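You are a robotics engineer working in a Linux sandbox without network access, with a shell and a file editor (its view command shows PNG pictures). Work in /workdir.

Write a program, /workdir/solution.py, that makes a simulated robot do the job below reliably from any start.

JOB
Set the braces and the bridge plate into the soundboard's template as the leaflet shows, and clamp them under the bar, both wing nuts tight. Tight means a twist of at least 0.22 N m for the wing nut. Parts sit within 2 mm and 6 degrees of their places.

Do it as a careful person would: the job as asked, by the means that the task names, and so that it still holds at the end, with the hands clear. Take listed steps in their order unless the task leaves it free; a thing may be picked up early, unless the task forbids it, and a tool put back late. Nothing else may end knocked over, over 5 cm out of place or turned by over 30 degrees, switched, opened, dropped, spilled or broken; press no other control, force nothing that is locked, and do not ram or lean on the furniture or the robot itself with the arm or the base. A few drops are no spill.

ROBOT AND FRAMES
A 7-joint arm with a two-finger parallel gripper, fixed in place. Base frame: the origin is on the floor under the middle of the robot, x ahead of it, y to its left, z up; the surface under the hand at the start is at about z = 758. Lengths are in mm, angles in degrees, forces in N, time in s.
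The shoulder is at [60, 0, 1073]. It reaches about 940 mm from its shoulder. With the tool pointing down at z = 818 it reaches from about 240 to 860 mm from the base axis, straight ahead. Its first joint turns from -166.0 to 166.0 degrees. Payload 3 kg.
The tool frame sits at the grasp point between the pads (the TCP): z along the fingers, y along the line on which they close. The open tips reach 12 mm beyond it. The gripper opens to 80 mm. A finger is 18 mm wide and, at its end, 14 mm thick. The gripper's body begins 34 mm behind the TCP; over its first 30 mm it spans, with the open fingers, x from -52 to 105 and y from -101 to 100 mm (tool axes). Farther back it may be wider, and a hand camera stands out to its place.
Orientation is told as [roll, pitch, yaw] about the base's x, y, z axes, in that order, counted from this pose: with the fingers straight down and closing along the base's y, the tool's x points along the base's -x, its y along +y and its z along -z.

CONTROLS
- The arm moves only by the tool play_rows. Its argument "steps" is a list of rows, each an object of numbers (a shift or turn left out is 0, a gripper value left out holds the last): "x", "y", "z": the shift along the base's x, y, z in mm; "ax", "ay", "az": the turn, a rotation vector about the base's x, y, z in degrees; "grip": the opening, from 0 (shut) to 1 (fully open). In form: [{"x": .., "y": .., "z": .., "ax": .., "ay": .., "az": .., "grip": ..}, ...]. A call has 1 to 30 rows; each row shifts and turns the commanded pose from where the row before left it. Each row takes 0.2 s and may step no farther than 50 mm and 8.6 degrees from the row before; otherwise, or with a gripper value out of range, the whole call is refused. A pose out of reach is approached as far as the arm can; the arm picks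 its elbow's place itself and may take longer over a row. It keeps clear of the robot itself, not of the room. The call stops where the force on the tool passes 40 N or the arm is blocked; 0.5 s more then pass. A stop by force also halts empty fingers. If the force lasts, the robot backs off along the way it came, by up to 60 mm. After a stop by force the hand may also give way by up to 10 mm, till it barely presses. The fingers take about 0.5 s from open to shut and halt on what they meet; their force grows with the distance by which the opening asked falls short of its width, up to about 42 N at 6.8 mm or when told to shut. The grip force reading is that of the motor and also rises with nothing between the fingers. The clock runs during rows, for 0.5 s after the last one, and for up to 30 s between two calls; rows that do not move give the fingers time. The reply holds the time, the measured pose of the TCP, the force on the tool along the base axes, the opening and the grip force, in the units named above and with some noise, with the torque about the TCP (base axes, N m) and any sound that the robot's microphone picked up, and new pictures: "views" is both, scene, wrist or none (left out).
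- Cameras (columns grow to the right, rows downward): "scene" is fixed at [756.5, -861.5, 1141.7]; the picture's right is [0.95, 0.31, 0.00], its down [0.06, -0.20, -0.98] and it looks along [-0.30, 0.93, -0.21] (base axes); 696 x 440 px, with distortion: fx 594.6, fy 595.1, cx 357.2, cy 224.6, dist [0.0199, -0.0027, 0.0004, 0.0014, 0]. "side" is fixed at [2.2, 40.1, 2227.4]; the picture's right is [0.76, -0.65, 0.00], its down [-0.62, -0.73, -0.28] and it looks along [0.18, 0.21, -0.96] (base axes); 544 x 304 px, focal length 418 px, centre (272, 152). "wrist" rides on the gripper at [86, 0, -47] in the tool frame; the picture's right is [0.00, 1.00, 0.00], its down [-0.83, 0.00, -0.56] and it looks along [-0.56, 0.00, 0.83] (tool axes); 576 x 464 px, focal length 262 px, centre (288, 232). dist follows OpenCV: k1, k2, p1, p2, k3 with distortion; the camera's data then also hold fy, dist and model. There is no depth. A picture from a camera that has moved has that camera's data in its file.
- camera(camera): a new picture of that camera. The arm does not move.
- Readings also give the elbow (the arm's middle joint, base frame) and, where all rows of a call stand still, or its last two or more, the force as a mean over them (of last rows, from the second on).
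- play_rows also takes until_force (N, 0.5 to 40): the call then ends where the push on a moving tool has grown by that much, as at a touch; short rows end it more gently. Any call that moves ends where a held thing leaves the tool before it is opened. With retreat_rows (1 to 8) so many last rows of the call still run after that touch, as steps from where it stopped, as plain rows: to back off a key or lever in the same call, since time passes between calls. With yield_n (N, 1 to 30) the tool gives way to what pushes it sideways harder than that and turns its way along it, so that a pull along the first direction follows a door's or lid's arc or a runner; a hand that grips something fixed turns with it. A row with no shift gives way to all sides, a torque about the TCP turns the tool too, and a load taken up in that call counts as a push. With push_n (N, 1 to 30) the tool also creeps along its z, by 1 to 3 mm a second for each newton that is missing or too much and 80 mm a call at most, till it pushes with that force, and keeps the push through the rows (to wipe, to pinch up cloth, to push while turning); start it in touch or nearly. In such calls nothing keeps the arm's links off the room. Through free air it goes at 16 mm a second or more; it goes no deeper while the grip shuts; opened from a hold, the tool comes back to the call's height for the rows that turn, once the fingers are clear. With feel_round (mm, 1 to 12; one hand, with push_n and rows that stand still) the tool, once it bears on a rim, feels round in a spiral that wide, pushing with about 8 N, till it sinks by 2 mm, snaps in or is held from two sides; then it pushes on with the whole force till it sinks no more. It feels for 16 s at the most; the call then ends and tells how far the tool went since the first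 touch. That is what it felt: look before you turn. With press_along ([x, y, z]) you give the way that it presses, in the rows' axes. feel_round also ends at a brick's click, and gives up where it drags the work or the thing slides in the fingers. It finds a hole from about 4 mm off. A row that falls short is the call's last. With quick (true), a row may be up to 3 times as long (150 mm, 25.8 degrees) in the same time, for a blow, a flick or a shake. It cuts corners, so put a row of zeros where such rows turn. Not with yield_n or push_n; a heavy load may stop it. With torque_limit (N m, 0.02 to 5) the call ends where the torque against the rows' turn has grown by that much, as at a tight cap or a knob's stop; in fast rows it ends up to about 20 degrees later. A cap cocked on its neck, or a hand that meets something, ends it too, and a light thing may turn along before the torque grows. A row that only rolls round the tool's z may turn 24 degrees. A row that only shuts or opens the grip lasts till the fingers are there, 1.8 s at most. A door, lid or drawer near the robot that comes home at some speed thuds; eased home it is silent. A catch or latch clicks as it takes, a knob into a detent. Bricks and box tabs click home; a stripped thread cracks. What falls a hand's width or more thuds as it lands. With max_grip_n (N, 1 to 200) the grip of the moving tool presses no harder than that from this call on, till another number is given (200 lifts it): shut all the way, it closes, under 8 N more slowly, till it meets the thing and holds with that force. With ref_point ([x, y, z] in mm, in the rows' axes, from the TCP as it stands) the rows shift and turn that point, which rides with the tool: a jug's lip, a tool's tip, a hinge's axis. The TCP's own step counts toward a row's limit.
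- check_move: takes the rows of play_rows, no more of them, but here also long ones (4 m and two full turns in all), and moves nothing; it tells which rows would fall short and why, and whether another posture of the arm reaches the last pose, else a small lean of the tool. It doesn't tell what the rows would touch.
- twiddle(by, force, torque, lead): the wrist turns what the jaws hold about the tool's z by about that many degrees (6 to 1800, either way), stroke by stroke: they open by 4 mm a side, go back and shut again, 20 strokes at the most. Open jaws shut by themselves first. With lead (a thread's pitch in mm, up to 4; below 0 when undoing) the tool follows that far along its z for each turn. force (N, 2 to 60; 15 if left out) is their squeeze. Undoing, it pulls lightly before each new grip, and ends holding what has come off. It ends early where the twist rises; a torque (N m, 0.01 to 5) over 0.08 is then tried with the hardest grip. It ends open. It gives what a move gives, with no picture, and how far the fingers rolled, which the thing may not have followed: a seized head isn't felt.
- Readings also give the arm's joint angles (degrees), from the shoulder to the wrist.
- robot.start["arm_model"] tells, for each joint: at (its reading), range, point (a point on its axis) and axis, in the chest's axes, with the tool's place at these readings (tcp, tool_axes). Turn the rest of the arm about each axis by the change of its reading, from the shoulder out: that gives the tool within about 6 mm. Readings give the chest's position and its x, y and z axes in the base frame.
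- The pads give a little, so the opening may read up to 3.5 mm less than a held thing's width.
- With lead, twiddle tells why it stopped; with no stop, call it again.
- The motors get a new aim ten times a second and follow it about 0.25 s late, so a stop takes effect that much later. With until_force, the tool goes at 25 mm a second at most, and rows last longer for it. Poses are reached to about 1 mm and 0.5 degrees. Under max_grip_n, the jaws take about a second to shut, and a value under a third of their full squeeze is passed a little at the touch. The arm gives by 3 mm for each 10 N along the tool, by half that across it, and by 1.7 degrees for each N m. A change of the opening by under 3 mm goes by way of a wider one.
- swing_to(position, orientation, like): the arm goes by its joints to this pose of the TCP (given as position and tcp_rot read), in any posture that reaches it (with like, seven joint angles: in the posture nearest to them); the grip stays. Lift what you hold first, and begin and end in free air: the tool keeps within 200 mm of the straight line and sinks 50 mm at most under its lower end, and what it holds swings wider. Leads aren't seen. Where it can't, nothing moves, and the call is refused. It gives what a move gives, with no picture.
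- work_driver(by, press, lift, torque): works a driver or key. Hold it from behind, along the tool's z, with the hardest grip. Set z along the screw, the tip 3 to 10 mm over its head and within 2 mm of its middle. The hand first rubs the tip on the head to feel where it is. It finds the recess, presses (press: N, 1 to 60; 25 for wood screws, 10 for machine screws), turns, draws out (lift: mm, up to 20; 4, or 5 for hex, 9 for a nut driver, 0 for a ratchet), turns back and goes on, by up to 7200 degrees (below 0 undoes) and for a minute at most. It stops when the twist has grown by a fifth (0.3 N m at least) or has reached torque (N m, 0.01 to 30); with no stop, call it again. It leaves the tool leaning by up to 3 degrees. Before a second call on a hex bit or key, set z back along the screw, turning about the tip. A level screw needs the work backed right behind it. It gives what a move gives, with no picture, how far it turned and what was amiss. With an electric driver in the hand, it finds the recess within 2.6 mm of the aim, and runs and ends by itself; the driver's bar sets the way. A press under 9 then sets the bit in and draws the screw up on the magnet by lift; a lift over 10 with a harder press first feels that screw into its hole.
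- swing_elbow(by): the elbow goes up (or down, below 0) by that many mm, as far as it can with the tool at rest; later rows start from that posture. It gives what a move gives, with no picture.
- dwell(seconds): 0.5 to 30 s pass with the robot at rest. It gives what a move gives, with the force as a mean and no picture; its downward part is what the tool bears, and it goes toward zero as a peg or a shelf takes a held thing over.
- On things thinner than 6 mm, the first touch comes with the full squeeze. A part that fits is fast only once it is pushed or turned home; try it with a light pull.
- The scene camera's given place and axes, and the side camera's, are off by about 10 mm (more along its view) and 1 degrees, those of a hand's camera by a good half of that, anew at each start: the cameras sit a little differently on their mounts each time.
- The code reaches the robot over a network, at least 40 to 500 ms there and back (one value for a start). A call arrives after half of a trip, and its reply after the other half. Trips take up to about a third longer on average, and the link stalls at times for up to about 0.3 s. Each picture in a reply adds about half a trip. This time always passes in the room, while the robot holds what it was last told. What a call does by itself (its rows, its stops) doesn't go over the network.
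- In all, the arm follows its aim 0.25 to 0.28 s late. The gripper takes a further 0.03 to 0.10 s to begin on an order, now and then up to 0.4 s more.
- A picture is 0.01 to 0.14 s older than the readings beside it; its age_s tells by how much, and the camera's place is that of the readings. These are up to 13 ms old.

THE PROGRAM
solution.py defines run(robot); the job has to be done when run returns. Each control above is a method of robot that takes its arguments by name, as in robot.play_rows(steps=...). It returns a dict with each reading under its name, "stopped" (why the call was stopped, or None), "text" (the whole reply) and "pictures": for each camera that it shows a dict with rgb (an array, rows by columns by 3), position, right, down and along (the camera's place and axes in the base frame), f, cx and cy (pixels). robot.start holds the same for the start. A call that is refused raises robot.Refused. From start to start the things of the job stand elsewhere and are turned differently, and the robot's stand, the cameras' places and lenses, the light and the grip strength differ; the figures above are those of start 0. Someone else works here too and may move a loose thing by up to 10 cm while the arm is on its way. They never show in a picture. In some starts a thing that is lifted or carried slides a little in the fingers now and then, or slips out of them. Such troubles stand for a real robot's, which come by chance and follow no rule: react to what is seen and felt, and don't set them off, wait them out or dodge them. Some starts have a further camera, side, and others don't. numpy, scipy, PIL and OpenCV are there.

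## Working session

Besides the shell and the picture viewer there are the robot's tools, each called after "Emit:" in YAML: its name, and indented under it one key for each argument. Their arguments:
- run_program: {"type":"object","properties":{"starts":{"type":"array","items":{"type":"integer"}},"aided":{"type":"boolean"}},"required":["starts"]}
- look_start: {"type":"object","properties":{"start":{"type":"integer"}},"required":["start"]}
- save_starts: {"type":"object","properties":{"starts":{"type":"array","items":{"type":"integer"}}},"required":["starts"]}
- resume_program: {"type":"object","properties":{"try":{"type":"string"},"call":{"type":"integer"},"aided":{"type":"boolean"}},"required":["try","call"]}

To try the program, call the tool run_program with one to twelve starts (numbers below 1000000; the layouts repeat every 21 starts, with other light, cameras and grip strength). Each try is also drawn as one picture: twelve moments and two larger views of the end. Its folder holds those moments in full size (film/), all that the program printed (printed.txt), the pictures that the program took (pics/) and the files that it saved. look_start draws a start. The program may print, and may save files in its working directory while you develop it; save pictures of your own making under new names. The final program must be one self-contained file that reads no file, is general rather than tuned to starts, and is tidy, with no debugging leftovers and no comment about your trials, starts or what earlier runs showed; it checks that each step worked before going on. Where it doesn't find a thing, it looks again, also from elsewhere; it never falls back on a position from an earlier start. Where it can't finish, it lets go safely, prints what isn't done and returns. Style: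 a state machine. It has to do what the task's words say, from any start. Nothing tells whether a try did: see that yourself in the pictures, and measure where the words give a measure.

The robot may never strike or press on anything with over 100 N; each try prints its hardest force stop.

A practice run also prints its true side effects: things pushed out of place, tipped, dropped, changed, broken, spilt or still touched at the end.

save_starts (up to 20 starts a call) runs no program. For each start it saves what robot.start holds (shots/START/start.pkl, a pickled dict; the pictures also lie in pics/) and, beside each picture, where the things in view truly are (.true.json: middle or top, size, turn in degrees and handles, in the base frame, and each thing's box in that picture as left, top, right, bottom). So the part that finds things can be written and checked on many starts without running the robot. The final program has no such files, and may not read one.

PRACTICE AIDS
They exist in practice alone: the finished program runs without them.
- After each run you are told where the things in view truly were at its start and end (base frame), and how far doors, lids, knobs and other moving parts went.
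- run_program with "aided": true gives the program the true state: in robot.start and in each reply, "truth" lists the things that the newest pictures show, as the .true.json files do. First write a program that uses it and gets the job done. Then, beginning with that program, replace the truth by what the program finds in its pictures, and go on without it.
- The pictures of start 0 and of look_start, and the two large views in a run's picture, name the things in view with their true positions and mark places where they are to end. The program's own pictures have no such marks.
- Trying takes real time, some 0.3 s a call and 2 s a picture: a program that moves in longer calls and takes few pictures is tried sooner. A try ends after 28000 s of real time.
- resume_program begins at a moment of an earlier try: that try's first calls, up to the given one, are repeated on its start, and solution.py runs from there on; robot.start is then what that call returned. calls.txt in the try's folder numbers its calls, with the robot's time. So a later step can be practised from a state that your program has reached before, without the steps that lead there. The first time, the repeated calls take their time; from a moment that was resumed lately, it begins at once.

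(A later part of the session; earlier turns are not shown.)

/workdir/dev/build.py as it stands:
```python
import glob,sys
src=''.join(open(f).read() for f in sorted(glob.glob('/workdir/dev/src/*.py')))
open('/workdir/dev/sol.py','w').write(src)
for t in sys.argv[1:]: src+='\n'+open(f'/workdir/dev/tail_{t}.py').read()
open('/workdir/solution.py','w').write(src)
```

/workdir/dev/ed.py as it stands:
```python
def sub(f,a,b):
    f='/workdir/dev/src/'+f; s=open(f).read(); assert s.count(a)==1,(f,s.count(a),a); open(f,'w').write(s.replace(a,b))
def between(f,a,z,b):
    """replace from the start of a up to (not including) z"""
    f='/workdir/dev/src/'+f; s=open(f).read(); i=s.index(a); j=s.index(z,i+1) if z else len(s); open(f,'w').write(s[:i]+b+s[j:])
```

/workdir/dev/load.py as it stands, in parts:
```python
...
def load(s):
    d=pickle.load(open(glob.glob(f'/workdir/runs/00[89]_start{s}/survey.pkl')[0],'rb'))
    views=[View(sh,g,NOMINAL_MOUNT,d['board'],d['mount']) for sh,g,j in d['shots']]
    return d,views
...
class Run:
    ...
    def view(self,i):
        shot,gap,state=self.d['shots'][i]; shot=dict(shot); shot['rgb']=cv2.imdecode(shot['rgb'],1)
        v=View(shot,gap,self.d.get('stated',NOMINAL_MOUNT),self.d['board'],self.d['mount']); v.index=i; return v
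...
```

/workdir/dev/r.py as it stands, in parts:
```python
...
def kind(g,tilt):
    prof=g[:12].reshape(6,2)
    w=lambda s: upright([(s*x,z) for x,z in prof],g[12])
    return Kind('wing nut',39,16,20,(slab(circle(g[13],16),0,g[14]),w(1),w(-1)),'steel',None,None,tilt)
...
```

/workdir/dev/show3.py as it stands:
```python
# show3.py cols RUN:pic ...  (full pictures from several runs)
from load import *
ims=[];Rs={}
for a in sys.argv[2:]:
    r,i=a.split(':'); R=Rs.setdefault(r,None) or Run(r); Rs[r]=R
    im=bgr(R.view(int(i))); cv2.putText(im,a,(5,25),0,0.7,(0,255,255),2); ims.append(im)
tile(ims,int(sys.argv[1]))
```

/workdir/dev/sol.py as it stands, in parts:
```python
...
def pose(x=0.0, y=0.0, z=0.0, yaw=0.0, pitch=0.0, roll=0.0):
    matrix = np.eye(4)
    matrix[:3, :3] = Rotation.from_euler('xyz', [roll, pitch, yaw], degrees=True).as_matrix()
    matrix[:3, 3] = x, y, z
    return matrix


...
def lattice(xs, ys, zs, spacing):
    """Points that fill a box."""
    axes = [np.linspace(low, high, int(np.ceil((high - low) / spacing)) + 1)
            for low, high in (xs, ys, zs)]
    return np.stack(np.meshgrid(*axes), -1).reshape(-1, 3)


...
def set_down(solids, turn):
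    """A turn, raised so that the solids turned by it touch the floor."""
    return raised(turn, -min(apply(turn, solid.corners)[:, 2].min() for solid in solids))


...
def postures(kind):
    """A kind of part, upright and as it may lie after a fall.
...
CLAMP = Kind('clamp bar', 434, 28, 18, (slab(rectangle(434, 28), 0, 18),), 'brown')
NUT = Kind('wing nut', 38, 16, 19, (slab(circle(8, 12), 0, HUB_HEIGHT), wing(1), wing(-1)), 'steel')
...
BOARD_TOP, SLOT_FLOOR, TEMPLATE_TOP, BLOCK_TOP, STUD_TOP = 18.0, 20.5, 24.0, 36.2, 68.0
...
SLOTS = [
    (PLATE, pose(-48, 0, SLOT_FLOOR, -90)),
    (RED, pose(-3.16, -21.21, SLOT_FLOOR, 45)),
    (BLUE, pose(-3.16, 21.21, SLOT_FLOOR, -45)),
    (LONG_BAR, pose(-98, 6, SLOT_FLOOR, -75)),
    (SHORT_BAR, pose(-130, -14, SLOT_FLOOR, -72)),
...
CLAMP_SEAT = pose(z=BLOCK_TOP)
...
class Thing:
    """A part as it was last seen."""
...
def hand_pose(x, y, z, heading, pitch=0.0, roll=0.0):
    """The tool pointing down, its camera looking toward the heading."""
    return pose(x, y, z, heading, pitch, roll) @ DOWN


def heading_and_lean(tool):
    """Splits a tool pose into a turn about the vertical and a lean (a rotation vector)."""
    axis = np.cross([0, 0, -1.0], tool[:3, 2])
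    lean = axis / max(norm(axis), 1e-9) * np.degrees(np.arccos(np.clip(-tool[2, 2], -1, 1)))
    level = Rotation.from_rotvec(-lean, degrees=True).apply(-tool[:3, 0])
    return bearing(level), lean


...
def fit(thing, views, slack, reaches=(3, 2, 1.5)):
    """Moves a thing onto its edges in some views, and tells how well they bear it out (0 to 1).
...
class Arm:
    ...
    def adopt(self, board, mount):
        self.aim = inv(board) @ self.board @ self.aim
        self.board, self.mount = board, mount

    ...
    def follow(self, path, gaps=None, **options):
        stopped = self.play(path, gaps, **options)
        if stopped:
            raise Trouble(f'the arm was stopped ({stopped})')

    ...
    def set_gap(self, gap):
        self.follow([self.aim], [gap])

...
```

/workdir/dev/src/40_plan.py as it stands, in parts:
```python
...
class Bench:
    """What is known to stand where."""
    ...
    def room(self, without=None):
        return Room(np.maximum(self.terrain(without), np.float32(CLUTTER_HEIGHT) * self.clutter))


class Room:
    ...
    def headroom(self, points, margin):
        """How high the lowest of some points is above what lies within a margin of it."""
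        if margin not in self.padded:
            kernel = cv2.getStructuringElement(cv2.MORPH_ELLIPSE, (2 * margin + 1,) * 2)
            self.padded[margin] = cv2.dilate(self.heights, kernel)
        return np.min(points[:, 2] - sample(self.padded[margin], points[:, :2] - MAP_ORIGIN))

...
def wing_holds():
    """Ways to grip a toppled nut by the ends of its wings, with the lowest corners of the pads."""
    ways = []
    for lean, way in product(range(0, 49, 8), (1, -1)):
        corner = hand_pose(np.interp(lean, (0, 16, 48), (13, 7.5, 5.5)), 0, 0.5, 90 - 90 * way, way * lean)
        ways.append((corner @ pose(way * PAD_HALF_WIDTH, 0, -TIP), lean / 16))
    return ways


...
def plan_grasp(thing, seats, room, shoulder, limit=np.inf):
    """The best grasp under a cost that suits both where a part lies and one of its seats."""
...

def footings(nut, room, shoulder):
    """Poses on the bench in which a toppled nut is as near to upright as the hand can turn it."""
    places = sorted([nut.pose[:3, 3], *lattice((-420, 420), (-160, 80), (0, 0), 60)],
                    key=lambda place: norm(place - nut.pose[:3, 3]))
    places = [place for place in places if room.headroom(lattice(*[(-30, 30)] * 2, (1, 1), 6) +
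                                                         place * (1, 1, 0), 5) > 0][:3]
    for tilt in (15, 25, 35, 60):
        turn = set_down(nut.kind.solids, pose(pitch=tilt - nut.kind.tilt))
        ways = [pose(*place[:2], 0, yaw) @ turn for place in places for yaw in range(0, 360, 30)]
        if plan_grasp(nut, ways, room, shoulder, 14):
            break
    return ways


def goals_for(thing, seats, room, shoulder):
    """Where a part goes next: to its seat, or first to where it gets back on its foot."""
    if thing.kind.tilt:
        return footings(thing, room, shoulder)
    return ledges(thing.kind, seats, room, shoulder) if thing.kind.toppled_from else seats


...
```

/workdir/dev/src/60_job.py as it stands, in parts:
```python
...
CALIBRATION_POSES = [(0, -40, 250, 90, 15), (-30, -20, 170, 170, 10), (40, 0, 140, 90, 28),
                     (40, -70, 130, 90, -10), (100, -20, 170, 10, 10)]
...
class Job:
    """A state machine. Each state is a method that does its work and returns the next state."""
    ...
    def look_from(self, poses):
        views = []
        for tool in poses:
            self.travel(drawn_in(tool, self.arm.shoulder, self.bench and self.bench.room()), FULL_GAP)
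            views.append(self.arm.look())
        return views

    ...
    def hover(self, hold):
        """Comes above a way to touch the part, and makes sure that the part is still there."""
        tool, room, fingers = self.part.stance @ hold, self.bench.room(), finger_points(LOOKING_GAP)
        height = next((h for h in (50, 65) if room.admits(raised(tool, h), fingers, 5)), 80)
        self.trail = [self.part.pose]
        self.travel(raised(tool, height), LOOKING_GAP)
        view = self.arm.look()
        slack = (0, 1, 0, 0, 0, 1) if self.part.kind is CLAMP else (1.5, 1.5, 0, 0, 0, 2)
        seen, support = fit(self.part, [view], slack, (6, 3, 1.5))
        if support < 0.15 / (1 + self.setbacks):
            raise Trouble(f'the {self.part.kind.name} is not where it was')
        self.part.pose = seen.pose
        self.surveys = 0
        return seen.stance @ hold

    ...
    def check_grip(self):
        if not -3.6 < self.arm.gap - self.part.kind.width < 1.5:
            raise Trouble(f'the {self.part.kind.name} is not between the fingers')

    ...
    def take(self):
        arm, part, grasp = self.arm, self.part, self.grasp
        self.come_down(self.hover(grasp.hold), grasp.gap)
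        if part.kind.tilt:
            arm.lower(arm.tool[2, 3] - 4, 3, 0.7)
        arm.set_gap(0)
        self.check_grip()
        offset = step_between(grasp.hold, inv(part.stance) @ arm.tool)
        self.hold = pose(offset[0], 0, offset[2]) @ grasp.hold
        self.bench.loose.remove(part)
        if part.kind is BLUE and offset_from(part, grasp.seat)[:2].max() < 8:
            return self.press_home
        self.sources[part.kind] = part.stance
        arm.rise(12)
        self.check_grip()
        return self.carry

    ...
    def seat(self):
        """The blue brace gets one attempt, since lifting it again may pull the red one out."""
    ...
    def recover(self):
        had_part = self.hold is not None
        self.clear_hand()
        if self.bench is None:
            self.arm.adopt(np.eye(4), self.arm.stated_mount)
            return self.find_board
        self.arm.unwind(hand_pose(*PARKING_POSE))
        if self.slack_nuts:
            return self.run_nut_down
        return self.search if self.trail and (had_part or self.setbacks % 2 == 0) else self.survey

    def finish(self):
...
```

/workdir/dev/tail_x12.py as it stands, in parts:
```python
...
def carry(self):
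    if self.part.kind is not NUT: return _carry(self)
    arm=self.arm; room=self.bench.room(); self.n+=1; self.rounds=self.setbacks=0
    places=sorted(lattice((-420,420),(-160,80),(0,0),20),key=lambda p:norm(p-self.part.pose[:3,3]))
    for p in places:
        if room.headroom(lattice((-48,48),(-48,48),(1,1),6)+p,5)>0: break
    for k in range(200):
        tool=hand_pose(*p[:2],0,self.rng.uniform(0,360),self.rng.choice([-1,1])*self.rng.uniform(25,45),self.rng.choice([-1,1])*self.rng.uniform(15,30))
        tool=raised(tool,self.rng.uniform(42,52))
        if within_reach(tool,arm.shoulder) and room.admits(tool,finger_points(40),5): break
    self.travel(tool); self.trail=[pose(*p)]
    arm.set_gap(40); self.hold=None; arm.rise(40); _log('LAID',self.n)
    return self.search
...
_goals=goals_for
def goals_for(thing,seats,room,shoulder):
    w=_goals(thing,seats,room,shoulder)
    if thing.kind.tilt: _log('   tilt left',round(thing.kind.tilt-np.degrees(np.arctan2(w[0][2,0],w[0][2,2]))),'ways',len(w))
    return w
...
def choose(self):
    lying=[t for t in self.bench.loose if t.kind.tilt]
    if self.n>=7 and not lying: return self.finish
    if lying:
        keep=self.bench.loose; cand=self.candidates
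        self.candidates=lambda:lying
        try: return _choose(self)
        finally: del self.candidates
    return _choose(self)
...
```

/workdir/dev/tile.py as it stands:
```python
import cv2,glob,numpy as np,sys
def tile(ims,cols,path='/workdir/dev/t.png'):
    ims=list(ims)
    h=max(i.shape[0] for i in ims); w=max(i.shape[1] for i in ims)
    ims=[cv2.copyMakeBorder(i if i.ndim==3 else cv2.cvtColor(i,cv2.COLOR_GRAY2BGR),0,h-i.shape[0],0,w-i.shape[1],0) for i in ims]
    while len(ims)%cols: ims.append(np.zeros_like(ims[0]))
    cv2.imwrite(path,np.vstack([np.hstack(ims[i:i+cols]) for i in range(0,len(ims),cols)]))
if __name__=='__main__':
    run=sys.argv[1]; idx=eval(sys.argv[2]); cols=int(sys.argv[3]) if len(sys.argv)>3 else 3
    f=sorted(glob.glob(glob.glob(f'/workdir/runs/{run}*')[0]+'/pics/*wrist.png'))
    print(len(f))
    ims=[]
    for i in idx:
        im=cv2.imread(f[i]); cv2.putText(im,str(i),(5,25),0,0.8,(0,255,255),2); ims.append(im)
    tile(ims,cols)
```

```bash
cd /workdir && grep -E " 588.9 s" runs/040_start34/calls.txt; cat > dev/mk13.py <<'EOF'
import pickle,sys,numpy as np
d=pickle.load(open(f'/workdir/runs/{sys.argv[1]}/log.pkl','rb'))
open('/workdir/dev/tail_x13.py','w').write(f'''
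# go on from a finished assembly with the nuts
def find_board(self):
    self.arm.adopt(np.array({d['board'].tolist()}),np.array({d['mount'].tolist()}))
    self.steps=self.steps[-2:]
    self.views=self.look_from([hand_pose(*n) for n in CALIBRATION_POSES[:2]])
    return self.survey
Job.find_board=find_board
_B=Bench.__init__
def _binit(self,views):
    _B(self,views); self.seated=[Thing(k,s) for k,s in SLOTS+[(CLAMP,CLAMP_SEAT)]]
Bench.__init__=_binit
''')
EOF
python3 dev/mk13.py 040_start34
python3 - <<'EOF'
s=open('/workdir/dev/tail_x12.py').read()
s=s.replace("places=sorted(lattice((-420,420),(-160,80),(0,0),20),key=lambda p:norm(p-self.part.pose[:3,3]))","want=np.r_[self.rng.choice([-300,300,300]),self.rng.uniform(-160,20),0]; places=sorted(lattice((-420,420),(-160,80),(0,0),20),key=lambda p:norm(p-want))")
s=s.replace("self.rng.uniform(42,52)","self.rng.uniform(50,60)")
s=s.replace("""    w=_goals(thing,seats,room,shoulder)
""","""    w=_goals(thing,seats,room,shoulder); j=_J['job']; j.rounds=j.setbacks=0; j.n+=bool(thing.kind.tilt)
    if thing.kind.tilt and j.n<17 and j.rng.random()<0.7:
        turn=set_down(thing.kind.solids,pose(pitch=j.rng.choice([88,88,123])-thing.kind.tilt)); yaw=j.rng.uniform(0,360)
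        w2=[pose(*w[0][:2,3],0,yaw+k)@turn for k in (0,)]
        if plan_grasp(thing,w2,room,shoulder,10): w=w2
""")
s=s.replace("if self.n>=7 and not lying","if self.n>=17 and not lying or self.n>24")
open('/workdir/dev/tail_x12.py','w').write(s)
EOF
python3 dev/build.py log x13 x12; cat > dev/nl.sh <<'EOF'
#!/bin/bash
awk '/^search/{s=1} /^survey/{s=0; print "SURVEY"} {if ($0 ~ /trace/ && !s) next; print}' $(ls -d /workdir/runs/$1* | head -1)/log.txt | grep -E "SURVEY|LAID|trace|tilt left|TROUBLE|part \[|fit take|take/lower" | sed -e 's/trace wing nut from.*->/->/; s/np.float64//; s/array//g; s/  */ /g; s/slide False cpu [0-9]*//; s/pics \[\([0-9]*\).*/p\1/; s/play take.lower {.until_force.: [0-9.]*}//; s/ F \[.*//; s/fit take.hover wing nut/hover/' | cut -c1-150
EOF
chmod +x dev/nl.sh
```

```text
283 588.9 s play_rows
```

Emit:
resume_program:
  try: "040_start34"
  call: 283

```text
start 34: the program ran to its end; ended at 1664 s after 543 calls; force stops 0; side effects: none; picture: runs/043_start34/film.png
truly, at the start (base frame, mm): red-marked cross brace middle [236.0, 618.0, 748.0], turned 43.0 degrees; blue-marked cross brace middle [195.0, 649.0, 748.0], turned 45.0 degrees; wide shoulder brace middle [138.0, 672.0, 748.0], turned 47.0 degrees; long tone bar middle [85.0, 780.0, 748.0], turned -169.0 degrees; short tone bar middle [562.0, 44.0, 748.0], turned 126.0 degrees; finger brace middle [621.0, 271.0, 746.0], turned -75.0 degrees; finger brace middle [787.0, 417.0, 746.0], turned -116.0 degrees; finger brace middle [793.0, 162.0, 746.0], turned 109.0 degrees; finger brace middle [633.0, 170.0, 746.0], turned -51.0 degrees; flat neck graft middle [631.0, 81.0, 744.0], turned 170.0 degrees; bridge plate middle [691.0, 290.0, 756.0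], turned 51.0 degrees; clamp bar middle [287.0, 345.0, 749.0], turned -45.0 degrees; wing nut middle [739.0, 96.0, 750.0], turned -55.0 degrees; wing nut middle [479.0, 142.0, 750.0], turned 65.0 degrees; bridge plate rest middle [691.0, 290.0, 747.0], turned -39.0 degrees
truly, at the end (base frame, mm): red-marked cross brace middle [410.0, 444.0, 768.0], turned 0.0 degrees; blue-marked cross brace middle [433.0, 474.0, 776.0], turned -91.0 degrees; wide shoulder brace middle [136.0, 674.0, 748.0], turned 46.0 degrees; long tone bar middle [353.0, 524.0, 772.0], turned 55.0 degrees; short tone bar middle [562.0, 44.0, 748.0], turned 126.0 degrees; finger brace middle [618.0, 271.0, 746.0], turned -72.0 degrees; finger brace middle [784.0, 425.0, 746.0], turned -119.0 degrees; finger brace middle [791.0, 161.0, 746.0], turned 108.0 degrees; finger brace middle [689.0, 175.0, 743.0], turned -61.0 degrees; flat neck graft middle [537.0, 358.0, 769.0], turned -143.0 degrees; bridge plate middle [393.0, 489.0, 763.0], turned -45.0 degrees; clamp bar middle [289.0, 346.0, 749.0], turned -45.0 degrees; wing nut middle [517.0, 156.0, 750.0], turned 89.0 degrees; wing nut middle [635.0, 88.0, 748.0], turned -44.0 degrees; leaflet middle [620.0, 674.0, 873.0], turned -48.0 degrees
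take: the wing nut is not between the fingers
Not done: wing nut, wing nut
```

```bash
cd /workdir && dev/nl.sh 043_start34 | head -120
```

```text
SURVEY
 part [ 258.86 -185.9 0. ] 110 grasp (([ 0. , 0. , 14.2]), 0, ([0., 0.]), 28, (0.0)) 
 hover [ 0.02 0.09 0. 0. 0. -0.63] 0.88 p10
LAID 1
 -> [347.75 -65.49 -0.44] [ -0.07 -1.31 129.8 ] ON WINGS 0.64 p11
 tilt left 88 ways 1
 part [347.75 -65.49 -0.44] 130 grasp (([ 3.04, 0. , 14.04]), 0, ([0., 8.]), 50, (0.9)) 
 hover [-0.27 -0.05 0. 0. 0. -0.39] 0.74 p14
  in row 3: TOUCH [0.44 0.23 3.5 0.22 0.04 0.26]
 -> [359.53 -99.78 -0.13] [-0.46 -2.15 34.31] ON WINGS 0.63 p15
 tilt left 88 ways 1
 part [359.53 -99.78 -0.13] 34 grasp (([ 3.04, 0. , 13.83]), 0, ([0., 8.]), 50, (0.5)) 
 hover [ 0.14 -0.2 -0. 0. 0. 0.3 ] 0.51 p18
  in row 4: TOUCH [ 0.21 0.17 2.61 -0.03 -0.01 0.33]
 -> [358.09 -98.08 -0.14] [ -0.07 -1.17 153.97] ON WINGS 0.71 p19
 tilt left 88 ways 1
 part [358.09 -98.08 -0.14] 154 grasp (([ 4. , 0. , 12.94]), 0, ([0., 0.]), 50, (0.5)) 
 hover [-0.12 -0.12 0. -0. 0. -0.08] 0.63 p22
  in row 6: TOUCH [ 0.29 -0.31 3.13 0.21 0.27 -0.02]
 -> [357.16 -97.86 -0.26] [ 0.03 -1.33 168.2 ] ON WINGS 0.84 p23
 tilt left 88 ways 1
 part [357.16 -97.86 -0.26] 168 grasp (([ 3.04, 0. , 13.85]), 180, ([0., 8.]), 50, (1.1)) 
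 hover [-0.59 0.14 -0. -0. -0. 0.37] 0.72 p26
  in row 4: TOUCH [ 1.53 0.44 3.25 -0.05 0.11 -0.24]
 -> [360.53 -98.72 0.46] [ 0.47 -1.29 -23.63] ON WINGS 0.83 p27
 tilt left 60 ways 36
 part [360.53 -98.72 0.46] -24 grasp (([ 2.21, 0. , 14.71]), 180, ([ 0., 16.]), 50, (1.0)) 
 hover [ 0.14 0.28 -0. 0. -0. 0.36] 0.67 p30
  in row 4: TOUCH [ 0.54 0.35 2.82 0.08 -0.04 0.04]
 -> [ 412.95 -100.37 0.1 ] [ 0.17 -1.07 -178.93] ON WINGS 0.65 p31
 tilt left 88 ways 1
 part [ 412.95 -100.37 0.1 ] -179 grasp (([ 4. , 0. , 12.7]), 180, ([0., 0.]), 50, (0.0)) 
 hover [ 0.41 0.2 0. -0. 0. -0.42] 0.63 p34
  in row 6: TOUCH [ 0.59 1.42 3.54 0.05 0.13 -0.02]
 -> [ 411.32 -102.62 0.5 ] [ 0.22 -2.65 -143.91] ON WINGS 0.74 p35
 tilt left 60 ways 36
 part [ 411.32 -102.62 0.5 ] -144 grasp (([ 2.21, 0. , 14.71]), 180, ([ 0., 16.]), 50, (1.0)) 
 hover [-0.16 -0.15 0. -0. 0. 0.58] 0.69 p38
  in row 5: TOUCH [-0.41 0.28 2.55 -0.09 -0.12 0.11]
 -> [ 404.76 -102.42 -0.19] [ 0.33 -0.99 -178.71] ON WINGS 0.71 p39
 tilt left 123 ways 1
 part [ 404.76 -102.42 -0.19] -179 grasp (([ 3.04, 0. , 13.84]), 0, ([0., 8.]), 50, (0.5)) 
 hover [ 0.04 -0.17 0. 0. 0. 0.13] 0.55 p42
  in row 4: TOUCH [ 0.21 0.21 3.6 -0.1 -0.11 0.09]
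 -> [ 408.14 -108.08 -0.28] [-2.39 0.2 94.89] SIDE+ 0.77 p43
 tilt left 88 ways 1
 part [ 408.14 -108.08 -0.28] 95 grasp (([ 4. , 0. , 13.03]), 0, ([0., 0.]), 48, (2.6)) 
 hover [-0.2 -0.31 0. -0. 0. 0.12] 0.72 p46
  in row 5: TOUCH [-1.24 -0.69 3.4 -0.13 0.13 0.31]
 -> [ 408.78 -108.55 -0.41] [ -0.95 -3.91 -32.49] SIDE+ 0.68 p47
 tilt left 15 ways 36
 part [ 408.78 -108.55 -0.41] -32 grasp (([ 3.74, 0. , 15.31]), 180, ([ 0., 24.]), 48, (1.5)) 
 hover [-1. 0.11 -0. 0. -0. -0.08] 0.25 p50
  in row 5: TOUCH [ 0.46 0.22 3.75 -0.27 -0.18 -0.11]
 TROUBLE the wing nut is not between the fingers
SURVEY
 part [475.15 -35.44 0. ] 170 grasp (([ 0. , 0. , 14.2]), 0, ([0., 0.]), 28, (0.0)) 
 hover [ 0.13 -0.73 0. 0. 0. 0.19] 0.78 p62
LAID 12
 -> [ 281.87 -150.88 -0.21] [ 0.16 -1.27 -173.68] ON WINGS 0.64 p63
 tilt left 88 ways 1
 part [ 281.87 -150.88 -0.21] -174 grasp (([ 3.04, 0. , 13.83]), 180, ([0., 8.]), 50, (0.5)) 
 hover [-0.42 0.17 -0. -0. -0. -0.26] 0.74 p66
  in row 3: TOUCH [ 0.4 0.33 3.88 0.27 0.09 -0.14]
 -> [ 282.81 -151.35 -0.12] [ 0.26 -0.17 -7.73] ON WINGS 0.84 p67
 tilt left 123 ways 1
 part [ 282.81 -151.35 -0.12] -8 grasp (([ 4. , 0. , 12.83]), 180, ([0., 0.]), 50, (0.3)) 
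 hover [-0.22 -0.12 0. 0. -0. 0.02] 0.7 p70
  in row 5: TOUCH [-0.01 -0.29 3.57 -0.09 -0.29 -0.05]
 -> [ 281.79 -150.03 0.06] [ 0.46 -1.46 -15.55] ON WINGS 0.84 p71
 tilt left 60 ways 36
 part [ 281.79 -150.03 0.06] -16 grasp (([ 2.21, 0. , 14.71]), 180, ([ 0., 16.]), 50, (1.0)) 
 hover [ 0.04 -0.28 0. 0. -0. 0.05] 0.67 p74
  in row 4: TOUCH [ 0.37 -0.36 3.05 0.21 -0.09 -0.04]
 -> [ 278.64 -156.88 0.31] [ -0.01 0.79 -116.59] ON WINGS 0.88 p75
 tilt left 88 ways 1
 part [ 278.64 -156.88 0.31] -117 grasp (([ 4. , 0. , 12.7]), 0, ([0., 0.]), 50, (2.5)) 
 hover [-0.98 -0.04 0. 0. 0. 0.3 ] 0.74 p78
  in row 4: TOUCH [-0. -0.48 3.42 0.06 -0.01 0.19]
 -> [ 276.82 -154.51 -0.4 ] [ -0.24 -1.5 106.31] ON WINGS 0.73 p79
 tilt left 60 ways 36
 part [ 276.82 -154.51 -0.4 ] 106 grasp (([ 5.33, 0. , 15.84]), 0, ([ 0., 32.]), 50, (2.5)) 
 hover [ 0.02 -0.15 -0. 0. -0. 0.16] 0.54 p82
  in row 3: TOUCH [-0.28 0.21 3.68 -0.08 0.07 0.25]
 -> [ 279.15 -149.64 -0.24] [-0.55 -1.96 61.61] ON WINGS 0.53 p83
 tilt left 60 ways 36
 part [ 279.15 -149.64 -0.24] 62 grasp (([ 5.33, 0. , 15.64]), 0, ([ 0., 32.]), 50, (2.0)) 
 hover [ 0.16 0.15 -0. -0. -0. 0.85] 0.54 p86
  in row 5: TOUCH [ 0.59 -0.3 3.34 -0.12 0.03 0.32]
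 -> [ 281.74 -144.73 -0.08] [-0.55 -1.61 60.92] ON WINGS 0.69 p87
 tilt left 60 ways 36
 part [ 281.74 -144.73 -0.08] 61 grasp (([ 5.33, 0. , 15.62]), 0, ([ 0., 32.]), 50, (2.0)) 
 hover [ 0.46 -0.22 0. -0. -0. 0.68] 0.6 p90
  in row 4: TOUCH [-1.25 -0.14 3.13 -0.26 0.04 0.01]
 -> [ 283.73 -141.25 -0.37] [-0.48 -1.92 58.05] ON WINGS 0.64 p91
 tilt left 60 ways 36
 part [ 283.73 -141.25 -0.37] 58 grasp (([ 5.33, 0. , 15.77]), 0, ([ 0., 32.]), 50, (2.3)) 
 hover [ 0.48 -0.03 0. -0. -0. 0.29] 0.67 p94
  in row 5: TOUCH [-0.49 -0.12 2.55 0.03 0.06 -0.2 ]
 -> [ 281.56 -139.64 0.05] [ 0.16 -0.48 57.56] SIDE- 0.66 p95
 tilt left 15 ways 36
 part [ 281.56 -139.64 0.05] 58 grasp (([ 6.95, 0. , 15.63]), 0, ([ 0., 40.]), 48, (2.5)) 
 hover [ 0.25 0.14 0. 0. -0. 0.29] 0.67 p98
  in row 4: TOUCH [-0.84 -0.46 3.1 -0.01 0.09 0.11]
 -> [ 275.25 -149.93 0.45] [ -0.15 -0.6 134.78] 0.76 p99
```

```bash
cd /workdir/dev && cat > s.py <<'EOF'
from load import *
import os
out=[]
for d in sorted(glob.glob('/workdir/runs/0[234]*/log.pkl')):
    name=d.split('/')[-2]
    if name[:3] in('042','043') or name=='040_start33': continue
    try: R=Run(name)
    except Exception as e: continue
    for f in R.fits:
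        if 'hover' in f[0] and f[1]=='wing nut':
            v=R.view(f[5][0]); s=fit(Thing(NUT,f[2]),[v],(1.5,1.5,0,0,0,2),(6,3,1.5))[1]
            out.append((round(s,2),round(f[4],2),name,f[5][0]))
out.sort(); print(len(out)); print(*out[:16],sep='\n')
R=Run('040_start34'); print(R.d['shoulder'])
EOF
python3 s.py
```

```text
60
(0.02, 0.01, '040_start38', 130)
(0.03, 0.01, '040_start38', 156)
(0.04, 0.05, '040_start38', 94)
(0.06, 0.03, '040_start38', 171)
(0.07, 0.08, '040_start38', 112)
(0.32, 0.44, '028_start7', 68)
(0.38, 0.44, '040_start47', 62)
(0.44, 0.55, '040_start47', 66)
(0.47, 0.19, '033_start27', 92)
(0.48, 0.4, '028_start7', 72)
(0.54, 0.59, '020_start2', 85)
(0.56, 0.14, '023_start15', 62)
(0.57, 0.55, '023_start15', 61)
(0.58, 0.59, '020_start11', 96)
(0.59, 0.33, '020_start2', 88)
(0.6, 0.75, '040_start41', 95)
[  62.50309209 -581.56728106  332.91327363]
```

```bash
cd /workdir && python3 - <<'EOF'
import sys; sys.path.insert(0,'dev')
from ed import *
sub('60_job.py','if support < 0.15 / (1 + self.setbacks):','if support < 0.15 / (1 if self.part.kind is NUT else 1 + self.setbacks):')
sub('60_job.py','''        return self.search if self.trail and (had_part or self.setbacks % 2 == 0) else self.survey
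''','''        near_first = self.steps[0][0] is NUT
        return self.search if self.trail and (had_part or self.setbacks % 2 == near_first) else self.survey
''')
sub('60_job.py','''        arm.set_gap(0)
        self.check_grip()
''','''        arm.follow([arm.aim], [0], max_grip_n=7 if part.kind.tilt else 200)
        self.check_grip()
''')
sub('40_plan.py','product(range(0, 49, 8), (1, -1))','product(range(0, 49, 4), (1, -1))')
between('40_plan.py','def footings','def goals_for','''def footings(nut, room, shoulder):
    """Poses in which a toppled nut is nearly upright on an end of the board, where the hand can lean far.

    If the hand cannot turn it that far, poses in which it lies on the bench so that the hand can.
    """
    def upright_ways(tilt):
        turn = set_down(nut.kind.solids, pose(pitch=tilt - nut.kind.tilt))
        return [pose(x, y, BOARD_TOP, 90 + 90 * np.sign(x) + yaw) @ turn
                for x in (-200, 200) for y in (-85, 85) for yaw in (-30, 0, 30)]

    for tilt in (5, 15, 25):
        if plan_grasp(nut, upright_ways(tilt), room, shoulder, 12):
            return upright_ways(tilt)
    ways = [Thing(nut.kind, pose(x, y, 0, yaw)) for x in (-320, 320) for y in (-140, -40) for yaw in (0, 180)]
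    return [way.pose for way in ways if room.headroom(way.underside, 12) > -1 and
            plan_grasp(way, upright_ways(25), room, shoulder, 12)]


''')
EOF
python3 dev/build.py log; cd dev; cat > s.py <<'EOF'
from load import *
import time
np.set_printoptions(precision=0,suppress=True,linewidth=200)
for run in ('040_start34','040_start47','033_start21','028_start16'):
    R=Run(run); B=Bench([R.view(i) for i in range(1,13)]); sh=R.d['shoulder']; print(run,sh)
    B.seated=[Thing(k,s) for k,s in SLOTS+[(CLAMP,CLAMP_SEAT)]]; room=B.room()
    for k in postures(NUT)[1:3]:
        for p in ((280,-160),(-275,-100),(0,-185),(450,0)):
            out=[];t0=time.time()
            for yaw in range(0,360,30):
                t=Thing(k,pose(*p,0,yaw)); w=footings(t,room,sh); g=plan_grasp(t,w,room,sh)
                if not g: out.append('none'); continue
                tilt=round(k.tilt-np.degrees(np.arctan2(g.seat[2,0],g.seat[2,2])))
                out.append(f'{tilt}:{round(norm(heading_and_lean(g.hold)[1]))}/{round(norm(heading_and_lean(g.seat@g.hold)[1]))}')
            print(k.tilt,p,*out,round((time.time()-t0)/12,1))
EOF
python3 s.py
```

```text
040_start34 [  63. -582.  333.]
123 (280, -160) 25:32/66 25:32/66 25:32/66 123:0/0 123:0/0 123:0/0 123:0/0 25:32/66 25:32/66 25:32/66 25:32/66 25:32/66 0.6
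123 (-275, -100) 123:0/0 123:0/0 123:0/0 25:32/66 123:0/0 123:4/4 123:0/0 123:0/0 25:32/66 25:32/66 25:32/66 123:8/8 0.9
123 (0, -185) 25:32/66 123:20/20 123:0/0 123:0/0 123:0/0 123:20/20 123:0/0 25:32/66 25:32/66 25:32/66 25:32/66 25:32/66 0.7
123 (450, 0) 25:32/66 123:0/0 123:0/0 123:0/0 123:0/0 25:32/66 25:32/66 25:32/66 25:32/66 25:32/66 25:32/66 25:32/66 0.7
90 (280, -160) 5:24/61 5:24/61 5:40/45 5:40/45 15:28/47 5:24/61 5:24/61 5:24/61 5:24/61 5:24/61 5:24/61 5:24/61 0.2
90 (-275, -100) 5:24/61 5:24/61 15:28/47 5:24/61 15:12/63 5:40/45 5:40/45 5:40/45 5:24/61 5:24/61 5:24/61 5:24/61 0.2
90 (0, -185) 5:24/61 5:24/61 15:12/63 15:12/63 15:28/47 15:28/47 15:28/47 5:28/57 5:24/61 5:24/61 5:24/61 5:28/57 0.2
90 (450, 0) 5:24/61 5:24/61 15:12/63 25:20/45 5:40/45 5:40/45 5:24/61 5:24/61 5:24/61 5:24/61 5:24/61 5:24/61 0.2
040_start47 [ 119. -465.  333.]
123 (280, -160) 25:32/66 25:32/66 25:32/66 123:0/0 123:0/0 123:0/0 123:0/0 25:32/66 25:32/66 25:32/66 25:32/66 25:32/66 0.6
123 (-275, -100) 123:0/0 123:0/0 123:0/0 25:32/66 123:0/0 123:4/4 123:0/0 123:0/0 25:32/66 25:32/66 25:32/66 123:8/8 0.8
123 (0, -185) 25:32/66 123:20/20 123:0/0 123:0/0 123:0/0 123:20/20 123:0/0 25:32/66 25:32/66 25:32/66 25:32/66 25:32/66 0.7
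123 (450, 0) 25:32/66 25:32/66 123:0/0 123:0/0 123:0/0 25:32/66 25:32/66 25:32/66 25:32/66 25:32/66 25:32/66 25:32/66 0.6
90 (280, -160) 5:24/61 5:24/61 5:40/45 5:40/45 15:28/47 5:24/61 5:24/61 5:24/61 5:24/61 5:24/61 5:24/61 5:24/61 0.2
90 (-275, -100) 5:24/61 5:24/61 15:28/47 5:24/61 15:12/63 5:40/45 5:40/45 5:40/45 5:40/45 5:24/61 5:24/61 5:24/61 0.2
90 (0, -185) 5:24/61 5:24/61 15:12/63 15:12/63 15:28/47 15:28/47 15:28/47 5:40/45 5:24/61 5:24/61 5:24/61 5:28/57 0.2
90 (450, 0) 5:24/61 5:24/61 5:40/45 5:40/45 5:40/45 5:40/45 5:24/61 5:24/61 5:24/61 5:24/61 5:24/61 5:24/61 0.2
033_start21 [ 162. -483.  333.]
123 (280, -160) 25:32/66 25:32/66 25:32/66 123:0/0 123:0/0 123:0/0 123:0/0 25:32/66 25:32/66 25:32/66 25:32/66 25:32/66 0.6
123 (-275, -100) 123:0/0 123:0/0 123:0/0 25:32/66 123:0/0 123:4/4 123:0/0 123:0/0 25:32/66 25:32/66 25:32/66 123:8/8 0.9
123 (0, -185) 25:32/66 123:20/20 123:0/0 123:0/0 123:0/0 123:20/20 123:0/0 25:32/66 25:32/66 25:32/66 25:32/66 25:32/66 0.8
123 (450, 0) 25:32/66 25:32/66 25:32/66 123:0/0 123:0/0 25:32/66 25:32/66 25:32/66 25:32/66 25:32/66 25:32/66 25:32/66 0.5
90 (280, -160) 5:24/61 5:24/61 5:40/45 5:40/45 15:28/47 15:28/47 5:24/61 5:24/61 5:24/61 5:24/61 5:24/61 5:24/61 0.2
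90 (-275, -100) 5:24/61 5:24/61 15:28/47 5:24/61 15:12/63 5:40/45 5:40/45 5:40/45 5:40/45 5:24/61 5:24/61 5:24/61 0.2
90 (0, -185) 5:24/61 5:24/61 15:12/63 15:12/63 15:12/63 15:28/47 15:28/47 5:40/45 5:24/61 5:24/61 5:24/61 5:28/57 0.2
90 (450, 0) 5:24/61 5:24/61 5:40/45 5:40/45 5:40/45 5:40/45 5:24/61 5:24/61 5:24/61 5:24/61 5:24/61 5:24/61 0.2
028_start16 [  12. -533.  333.]
123 (280, -160) 25:32/66 25:32/66 123:0/0 123:0/0 123:0/0 123:0/0 123:0/0 25:32/66 25:32/66 25:32/66 25:32/66 25:32/66 0.7
123 (-275, -100) 123:0/0 123:0/0 123:0/0 25:32/66 123:0/0 123:4/4 123:0/0 25:32/66 25:32/66 25:32/66 25:32/66 123:8/8 0.8
123 (0, -185) 25:32/66 123:20/20 123:0/0 123:0/0 123:0/0 123:20/20 123:0/0 25:32/66 25:32/66 25:32/66 25:32/66 25:32/66 0.8
123 (450, 0) 25:32/66 123:0/0 123:0/0 123:0/0 123:0/0 25:32/66 25:32/66 25:32/66 25:32/66 25:32/66 25:32/66 25:32/66 0.7
90 (280, -160) 5:24/61 5:24/61 5:40/45 5:40/45 15:28/47 5:24/61 5:24/61 5:24/61 5:24/61 5:24/61 5:24/61 5:24/61 0.2
90 (-275, -100) 5:24/61 5:24/61 15:28/47 5:24/61 15:12/63 5:40/45 5:40/45 5:40/45 5:24/61 5:24/61 5:24/61 5:24/61 0.2
90 (0, -185) 5:24/61 5:24/61 15:12/63 15:12/63 15:28/47 15:28/47 5:24/61 5:28/57 5:24/61 5:24/61 5:24/61 5:28/57 0.2
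90 (450, 0) 5:24/61 5:24/61 25:20/45 15:28/47 5:40/45 5:40/45 5:24/61 5:24/61 5:24/61 5:24/61 5:24/61 5:24/61 0.2
```

```bash
cd /workdir && python3 - <<'EOF'
s=open('/workdir/dev/tail_x12.py').read()
a=s.index("    if thing.kind.tilt and j.n<17"); b=s.index("    if thing.kind.tilt: _log")
s=s[:a]+'''    if thing.kind.tilt and j.n<17 and j.rng.random()<0.35:
        turn=set_down(thing.kind.solids,pose(roll=j.rng.choice([-18,18])*(thing.kind.tilt>100))@pose(pitch=85-thing.kind.tilt))
        for yaw in j.rng.uniform(0,360,6):
            w2=[pose(*thing.pose[:2,3],0,yaw)@turn]
            if plan_grasp(thing,w2,room,shoulder,10): w=w2; break
'''+s[b:]
s=s.replace("if thing.kind.tilt: _log","if thing.kind.tilt and w: _log")
open('/workdir/dev/tail_x12.py','w').write(s)
EOF
python3 dev/build.py log x13 x12
```

```text
(no output)
```

Emit:
resume_program:
  try: "040_start34"
  call: 283

```text
start 34: the program ran to its end; ended at 1454 s after 407 calls; force stops 0; side effects: none; picture: runs/044_start34/film.png
truly, at the start (base frame, mm): red-marked cross brace middle [236.0, 618.0, 748.0], turned 43.0 degrees; blue-marked cross brace middle [195.0, 649.0, 748.0], turned 45.0 degrees; wide shoulder brace middle [138.0, 672.0, 748.0], turned 47.0 degrees; long tone bar middle [85.0, 780.0, 748.0], turned -169.0 degrees; short tone bar middle [562.0, 44.0, 748.0], turned 126.0 degrees; finger brace middle [621.0, 271.0, 746.0], turned -75.0 degrees; finger brace middle [787.0, 417.0, 746.0], turned -116.0 degrees; finger brace middle [793.0, 162.0, 746.0], turned 109.0 degrees; finger brace middle [633.0, 170.0, 746.0], turned -51.0 degrees; flat neck graft middle [631.0, 81.0, 744.0], turned 170.0 degrees; bridge plate middle [691.0, 290.0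, 756.0], turned 51.0 degrees; clamp bar middle [287.0, 345.0, 749.0], turned -45.0 degrees; wing nut middle [739.0, 96.0, 750.0], turned -55.0 degrees; wing nut middle [479.0, 142.0, 750.0], turned 65.0 degrees; bridge plate rest middle [691.0, 290.0, 747.0], turned -39.0 degrees
truly, at the end (base frame, mm): red-marked cross brace middle [410.0, 444.0, 768.0], turned 0.0 degrees; blue-marked cross brace middle [433.0, 474.0, 776.0], turned -91.0 degrees; wide shoulder brace middle [136.0, 674.0, 748.0], turned 46.0 degrees; long tone bar middle [353.0, 524.0, 772.0], turned 55.0 degrees; short tone bar middle [562.0, 44.0, 748.0], turned 126.0 degrees; finger brace middle [618.0, 271.0, 746.0], turned -72.0 degrees; finger brace middle [784.0, 425.0, 746.0], turned -119.0 degrees; finger brace middle [791.0, 161.0, 746.0], turned 108.0 degrees; finger brace middle [714.0, 134.0, 743.0], turned -7.0 degrees; flat neck graft middle [537.0, 358.0, 769.0], turned -143.0 degrees; bridge plate middle [393.0, 489.0, 763.0], turned -45.0 degrees; clamp bar middle [289.0, 346.0, 749.0], turned -45.0 degrees; wing nut middle [120.0, 620.0, 750.0], turned -10.0 degrees; wing nut middle [523.0, 186.0, 750.0], turned 8.0 degrees; leaflet middle [620.0, 674.0, 873.0], turned -48.0 degrees
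take: something is in the way of the fingers
take: the wing nut is not between the fingers
carry: the arm was stopped (row 1 (row 1: joint 6 at its end (1 is at the shoulder); short by 17.0 mm and 2.0 degrees))
Not done: wing nut, wing nut
```

```bash
cd /workdir && dev/nl.sh 044_start34 | head -120
```

```text
SURVEY
 part [ 258.72 -186.01 0. ] 111 grasp (([ 0. , 0. , 14.2]), 0, ([0., 0.]), 28, (0.0)) 
 hover [ 0.08 0.1 0. 0. 0. -0.73] 0.87 p10
LAID 1
 -> [345.45 -65.42 -0.27] [ -2.24 -1.06 -23.35] SIDE- 0.57 p11
 tilt left 85 ways 1
 part [345.45 -65.42 -0.27] -23 grasp (([ 3.5 , 0. , 13.36]), 180, ([0., 4.]), 48, (0.4)) 
 hover [-0.07 0.35 -0. -0. 0. 2.8 ] 0.53 p14
 TROUBLE something is in the way of the fingers
 -> [345.91 -65.22 -0.16] [ 0.05 -2.58 -22.81] SIDE- 0.72 p15
 tilt left 5 ways 12
 part [345.91 -65.22 -0.16] -23 grasp (([ 3.74, 0. , 15.31]), 180, ([ 0., 24.]), 48, (1.5)) 
 hover [-0.29 0.23 0. -0. 0. 0.11] 0.35 p18
  in row 4: TOUCH [ 0. 0.12 3.56 -0.04 -0.13 0.27]
 TROUBLE the wing nut is not between the fingers
 -> [345.93 -64.35 -0.58] [ 0.53 -3.02 -22.4 ] SIDE- 0.63 p19
 tilt left 85 ways 1
 part [345.93 -64.35 -0.58] -22 grasp (([ 3.5, 0. , 13.3]), 180, ([0., 4.]), 48, (0.2)) 
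 hover [-0.32 0.07 0. -0. 0. 1.23] 0.75 p22
  in row 4: TOUCH [-0.86 -0.64 3.07 -0.19 -0.3 0.22]
 -> [346.21 -64.27 -0.21] [ 0.4 -3.71 -71.22] SIDE- 0.78 p23
 tilt left 85 ways 1
 part [346.21 -64.27 -0.21] -71 grasp (([ 3.5, 0. , 13.3]), 180, ([0., 4.]), 48, (0.2)) 
 hover [-0.19 0.08 0. 0. 0. 0.86] 0.75 p26
  in row 6: TOUCH [ 0.41 -0.19 2.62 -0.02 -0. 0.16]
 -> [347.36 -65.82 -0.61] [ 1.86 0.46 -143.47] SIDE- 0.44 p27
 tilt left 5 ways 12
 part [347.36 -65.82 -0.61] -143 grasp (([ 3.74, 0. , 15.97]), 180, ([ 0., 24.]), 48, (2.8)) 
 hover [ 0.12 0.15 0. 0. -0. -0.34] 0.62 p30
  in row 4: TOUCH [ 0.18 0.19 3.2 0.03 -0.04 -0.23]
 -> [-199.47 -85.03 17.83] [0.09 0.63 9.91] 0.85 p31
 part [-199.47 -85.03 17.83] 10 grasp (([ 0. , 0. , 14.2]), -166, ([0., 0.]), 28, (2.0)) 
 hover [-0.19 -0.13 0. 0. 0. 0.55] 0.87 p34
LAID 7
 -> [289.63 -81.96 -0.28] [ 0.18 0.55 -50.98] 0.63 p35
 part [474.85 -35.18 0. ] 170 grasp (([ 0. , 0. , 14.2]), 0, ([0., 0.]), 28, (0.0)) 
 hover [-0.1 -0.3 0. 0. 0. 0.03] 0.67 p38
LAID 8
 -> [360.21 -50.49 -0.11] [ 0.63 -0.92 -15.7 ] ON WINGS 0.68 p39
 tilt left 25 ways 12
 part [360.21 -50.49 -0.11] -16 grasp (([ 5.33, 0. , 15.62]), 180, ([ 0., 32.]), 50, (2.0)) 
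 hover [-0.92 0.39 0. -0. 0. -0.57] 0.52 p42
  in row 3: TOUCH [ 0.4 0.33 3.34 -0.16 -0.23 -0.21]
 -> [-212.36 -86.8 18.36] [-0.38 -0.24 93.37] 0.85 p43
 part [-212.36 -86.8 18.36] 93 grasp (([ 0. , 0. , 14.2]), 0, ([0., 0.]), 28, (0.0)) 
 hover [-0.31 0.09 0. 0. 0. -0.59] 0.86 p46
LAID 10
 -> [-283.96 -112.81 0.2 ] [ 1.8 -3.21 -20.31] SIDE- 0.67 p47
 tilt left 15 ways 12
 part [-283.96 -112.81 0.2 ] -20 grasp (([ 2.61, 0. , 14.3 ]), 180, ([ 0., 12.]), 48, (0.8)) 
 hover [ 0.13 0.11 0. -0. 0. 0.7 ] 0.47 p50
  in row 6: TOUCH [ 0.7 0.04 2.94 -0.17 -0.38 -0.01]
 -> [-205.75 -83.71 17.68] [ 0.32 0.82 32.93] 0.86 p51
 part [-205.75 -83.71 17.68] 33 grasp (([ 0. , 0. , 14.2]), 180, ([0., 0.]), 28, (0.0)) 
 hover [ 0.15 0.18 0. 0. 0. -0.34] 0.85 p54
 -> [-206.06 -82.57 17.88] [-0.03 0.6 32.65] 0.86 p55
 part [-206.06 -82.57 17.88] 33 grasp (([ 0. , 0. , 14.2]), 180, ([0., 0.]), 28, (0.0)) 
 hover [-0.24 -0.13 0. -0. -0. -0.06] 0.9 p58
LAID 13
 -> [-287.93 -51.86 0.01] [ -1.06 -0.18 -22.6 ] ON WINGS 0.57 p59
 tilt left 123 ways 1
 part [-287.93 -51.86 0.01] -23 grasp (([ 4. , 0. , 12.7]), 180, ([0., 0.]), 50, (0.0)) 
 hover [-0.29 0.27 0. -0. 0. 0.32] 0.74 p62
  in row 3: TOUCH [ 0.13 -0.31 3.47 -0.24 0.14 -0.21]
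 -> [320.95 -40.41 0.28] [ 0.24 -1.6 -1.35] ON WINGS 0.88 p63
 tilt left 25 ways 12
 part [320.95 -40.41 0.28] -1 grasp (([ 5.33, 0. , 15.62]), 180, ([ 0., 32.]), 50, (2.0)) 
 hover [ 0.61 0.17 -0. 0. 0. 0.55] 0.38 p66
  in row 6: TOUCH [ 0.96 0.57 1.9 0.12 -0.04 0.04]
 -> [-214.89 -84.5 17.98] [ 0.08 -0.14 88.92] 0.8 p67
 part [-214.89 -84.5 17.98] 89 grasp (([ 0. , 0. , 14.2]), 0, ([0., 0.]), 28, (0.0)) 
 hover [-0.15 -0.01 0. -0. -0. -0.15] 0.91 p70
LAID 16
 -> [-339.74 -98.55 1.05] [ 7.76 0.36 -68.39] 0.17 p71
SURVEY
 part [289.87 -82.42 0. ] 129 grasp (([ 0. , 0. , 14.2]), 0, ([0., 0.]), 28, (0.0)) 
 hover [ 0.04 -0.32 0. 0. 0. -0.79] 0.83 p85
LAID 17
 -> [ 257.56 -123.89 -0.2 ] [ 0.59 0.53 53.12] 0.55 p86
```

```bash
cd /workdir/dev && python3 show3.py 3 044_start34:14 044_start34:18 044_start34:16 044_start34:71 044_start34:72 044_start34:73; grep -A14 "^LAID 16" ../runs/044_start34/log.txt | cut -c1-200
```

```text
LAID 16
search wing nut t 1337.6 pic 71
   trace wing nut from [-280.  -60.    0.] to [-280.  -60.    0.] 0 -> [-339.74  -98.55    1.05] [  7.76   0.36 -68.39]  0.17 pics [71, 72, 73]
survey wing nut t 1350.7 pic 74
   loose [('wing n', 290, -82, 0, 129), ('wing n', -334, -103, 0, 36)] cpu 5
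choose wing nut t 1402.1 pic 85
   part [289.87 -82.42   0.  ] 129 grasp (array([ 0. ,  0. , 14.2]), 0, array([0., 0.]), 28, np.float64(0.0)) slide False cpu 0
take wing nut t 1402.1 pic 85
   fit take/hover wing nut [ 0.04 -0.32  0.    0.    0.   -0.79] 0.83 pics [85]
   play take/come_down/come_near/correct {'until_force': 5}  [ 0.21  0.84 -0.05 -0.22  0.05 -0.11] F [ 0.49 -0.35 -0.9 ] T [-0.02, 0.03, 0.01] gap 28.4
   play take/come_down/lower {'until_force': 5}  [ 0.92  0.41 -0.1  -0.22  0.05 -0.01] F [-0.42 -0.99  0.5 ] T [-0.02, -0.01, 0.01] gap 28.4
   play take/come_down/correct {'until_force': 5}  [-0.14  1.05  0.15  0.17 -0.28 -0.61] F [ 0.57 -0.57 -0.2 ] T [0.03, 0.02, -0.02] gap 28.4
   play take {'max_grip_n': 200}  [-0.07  0.98  0.05  0.17 -0.27 -0.01] F [ 0.08 -0.19  0.09] T [-0.01, 0.0, -0.01] gap 14.8
LAID 17
search wing nut t 1428.8 pic 86
```

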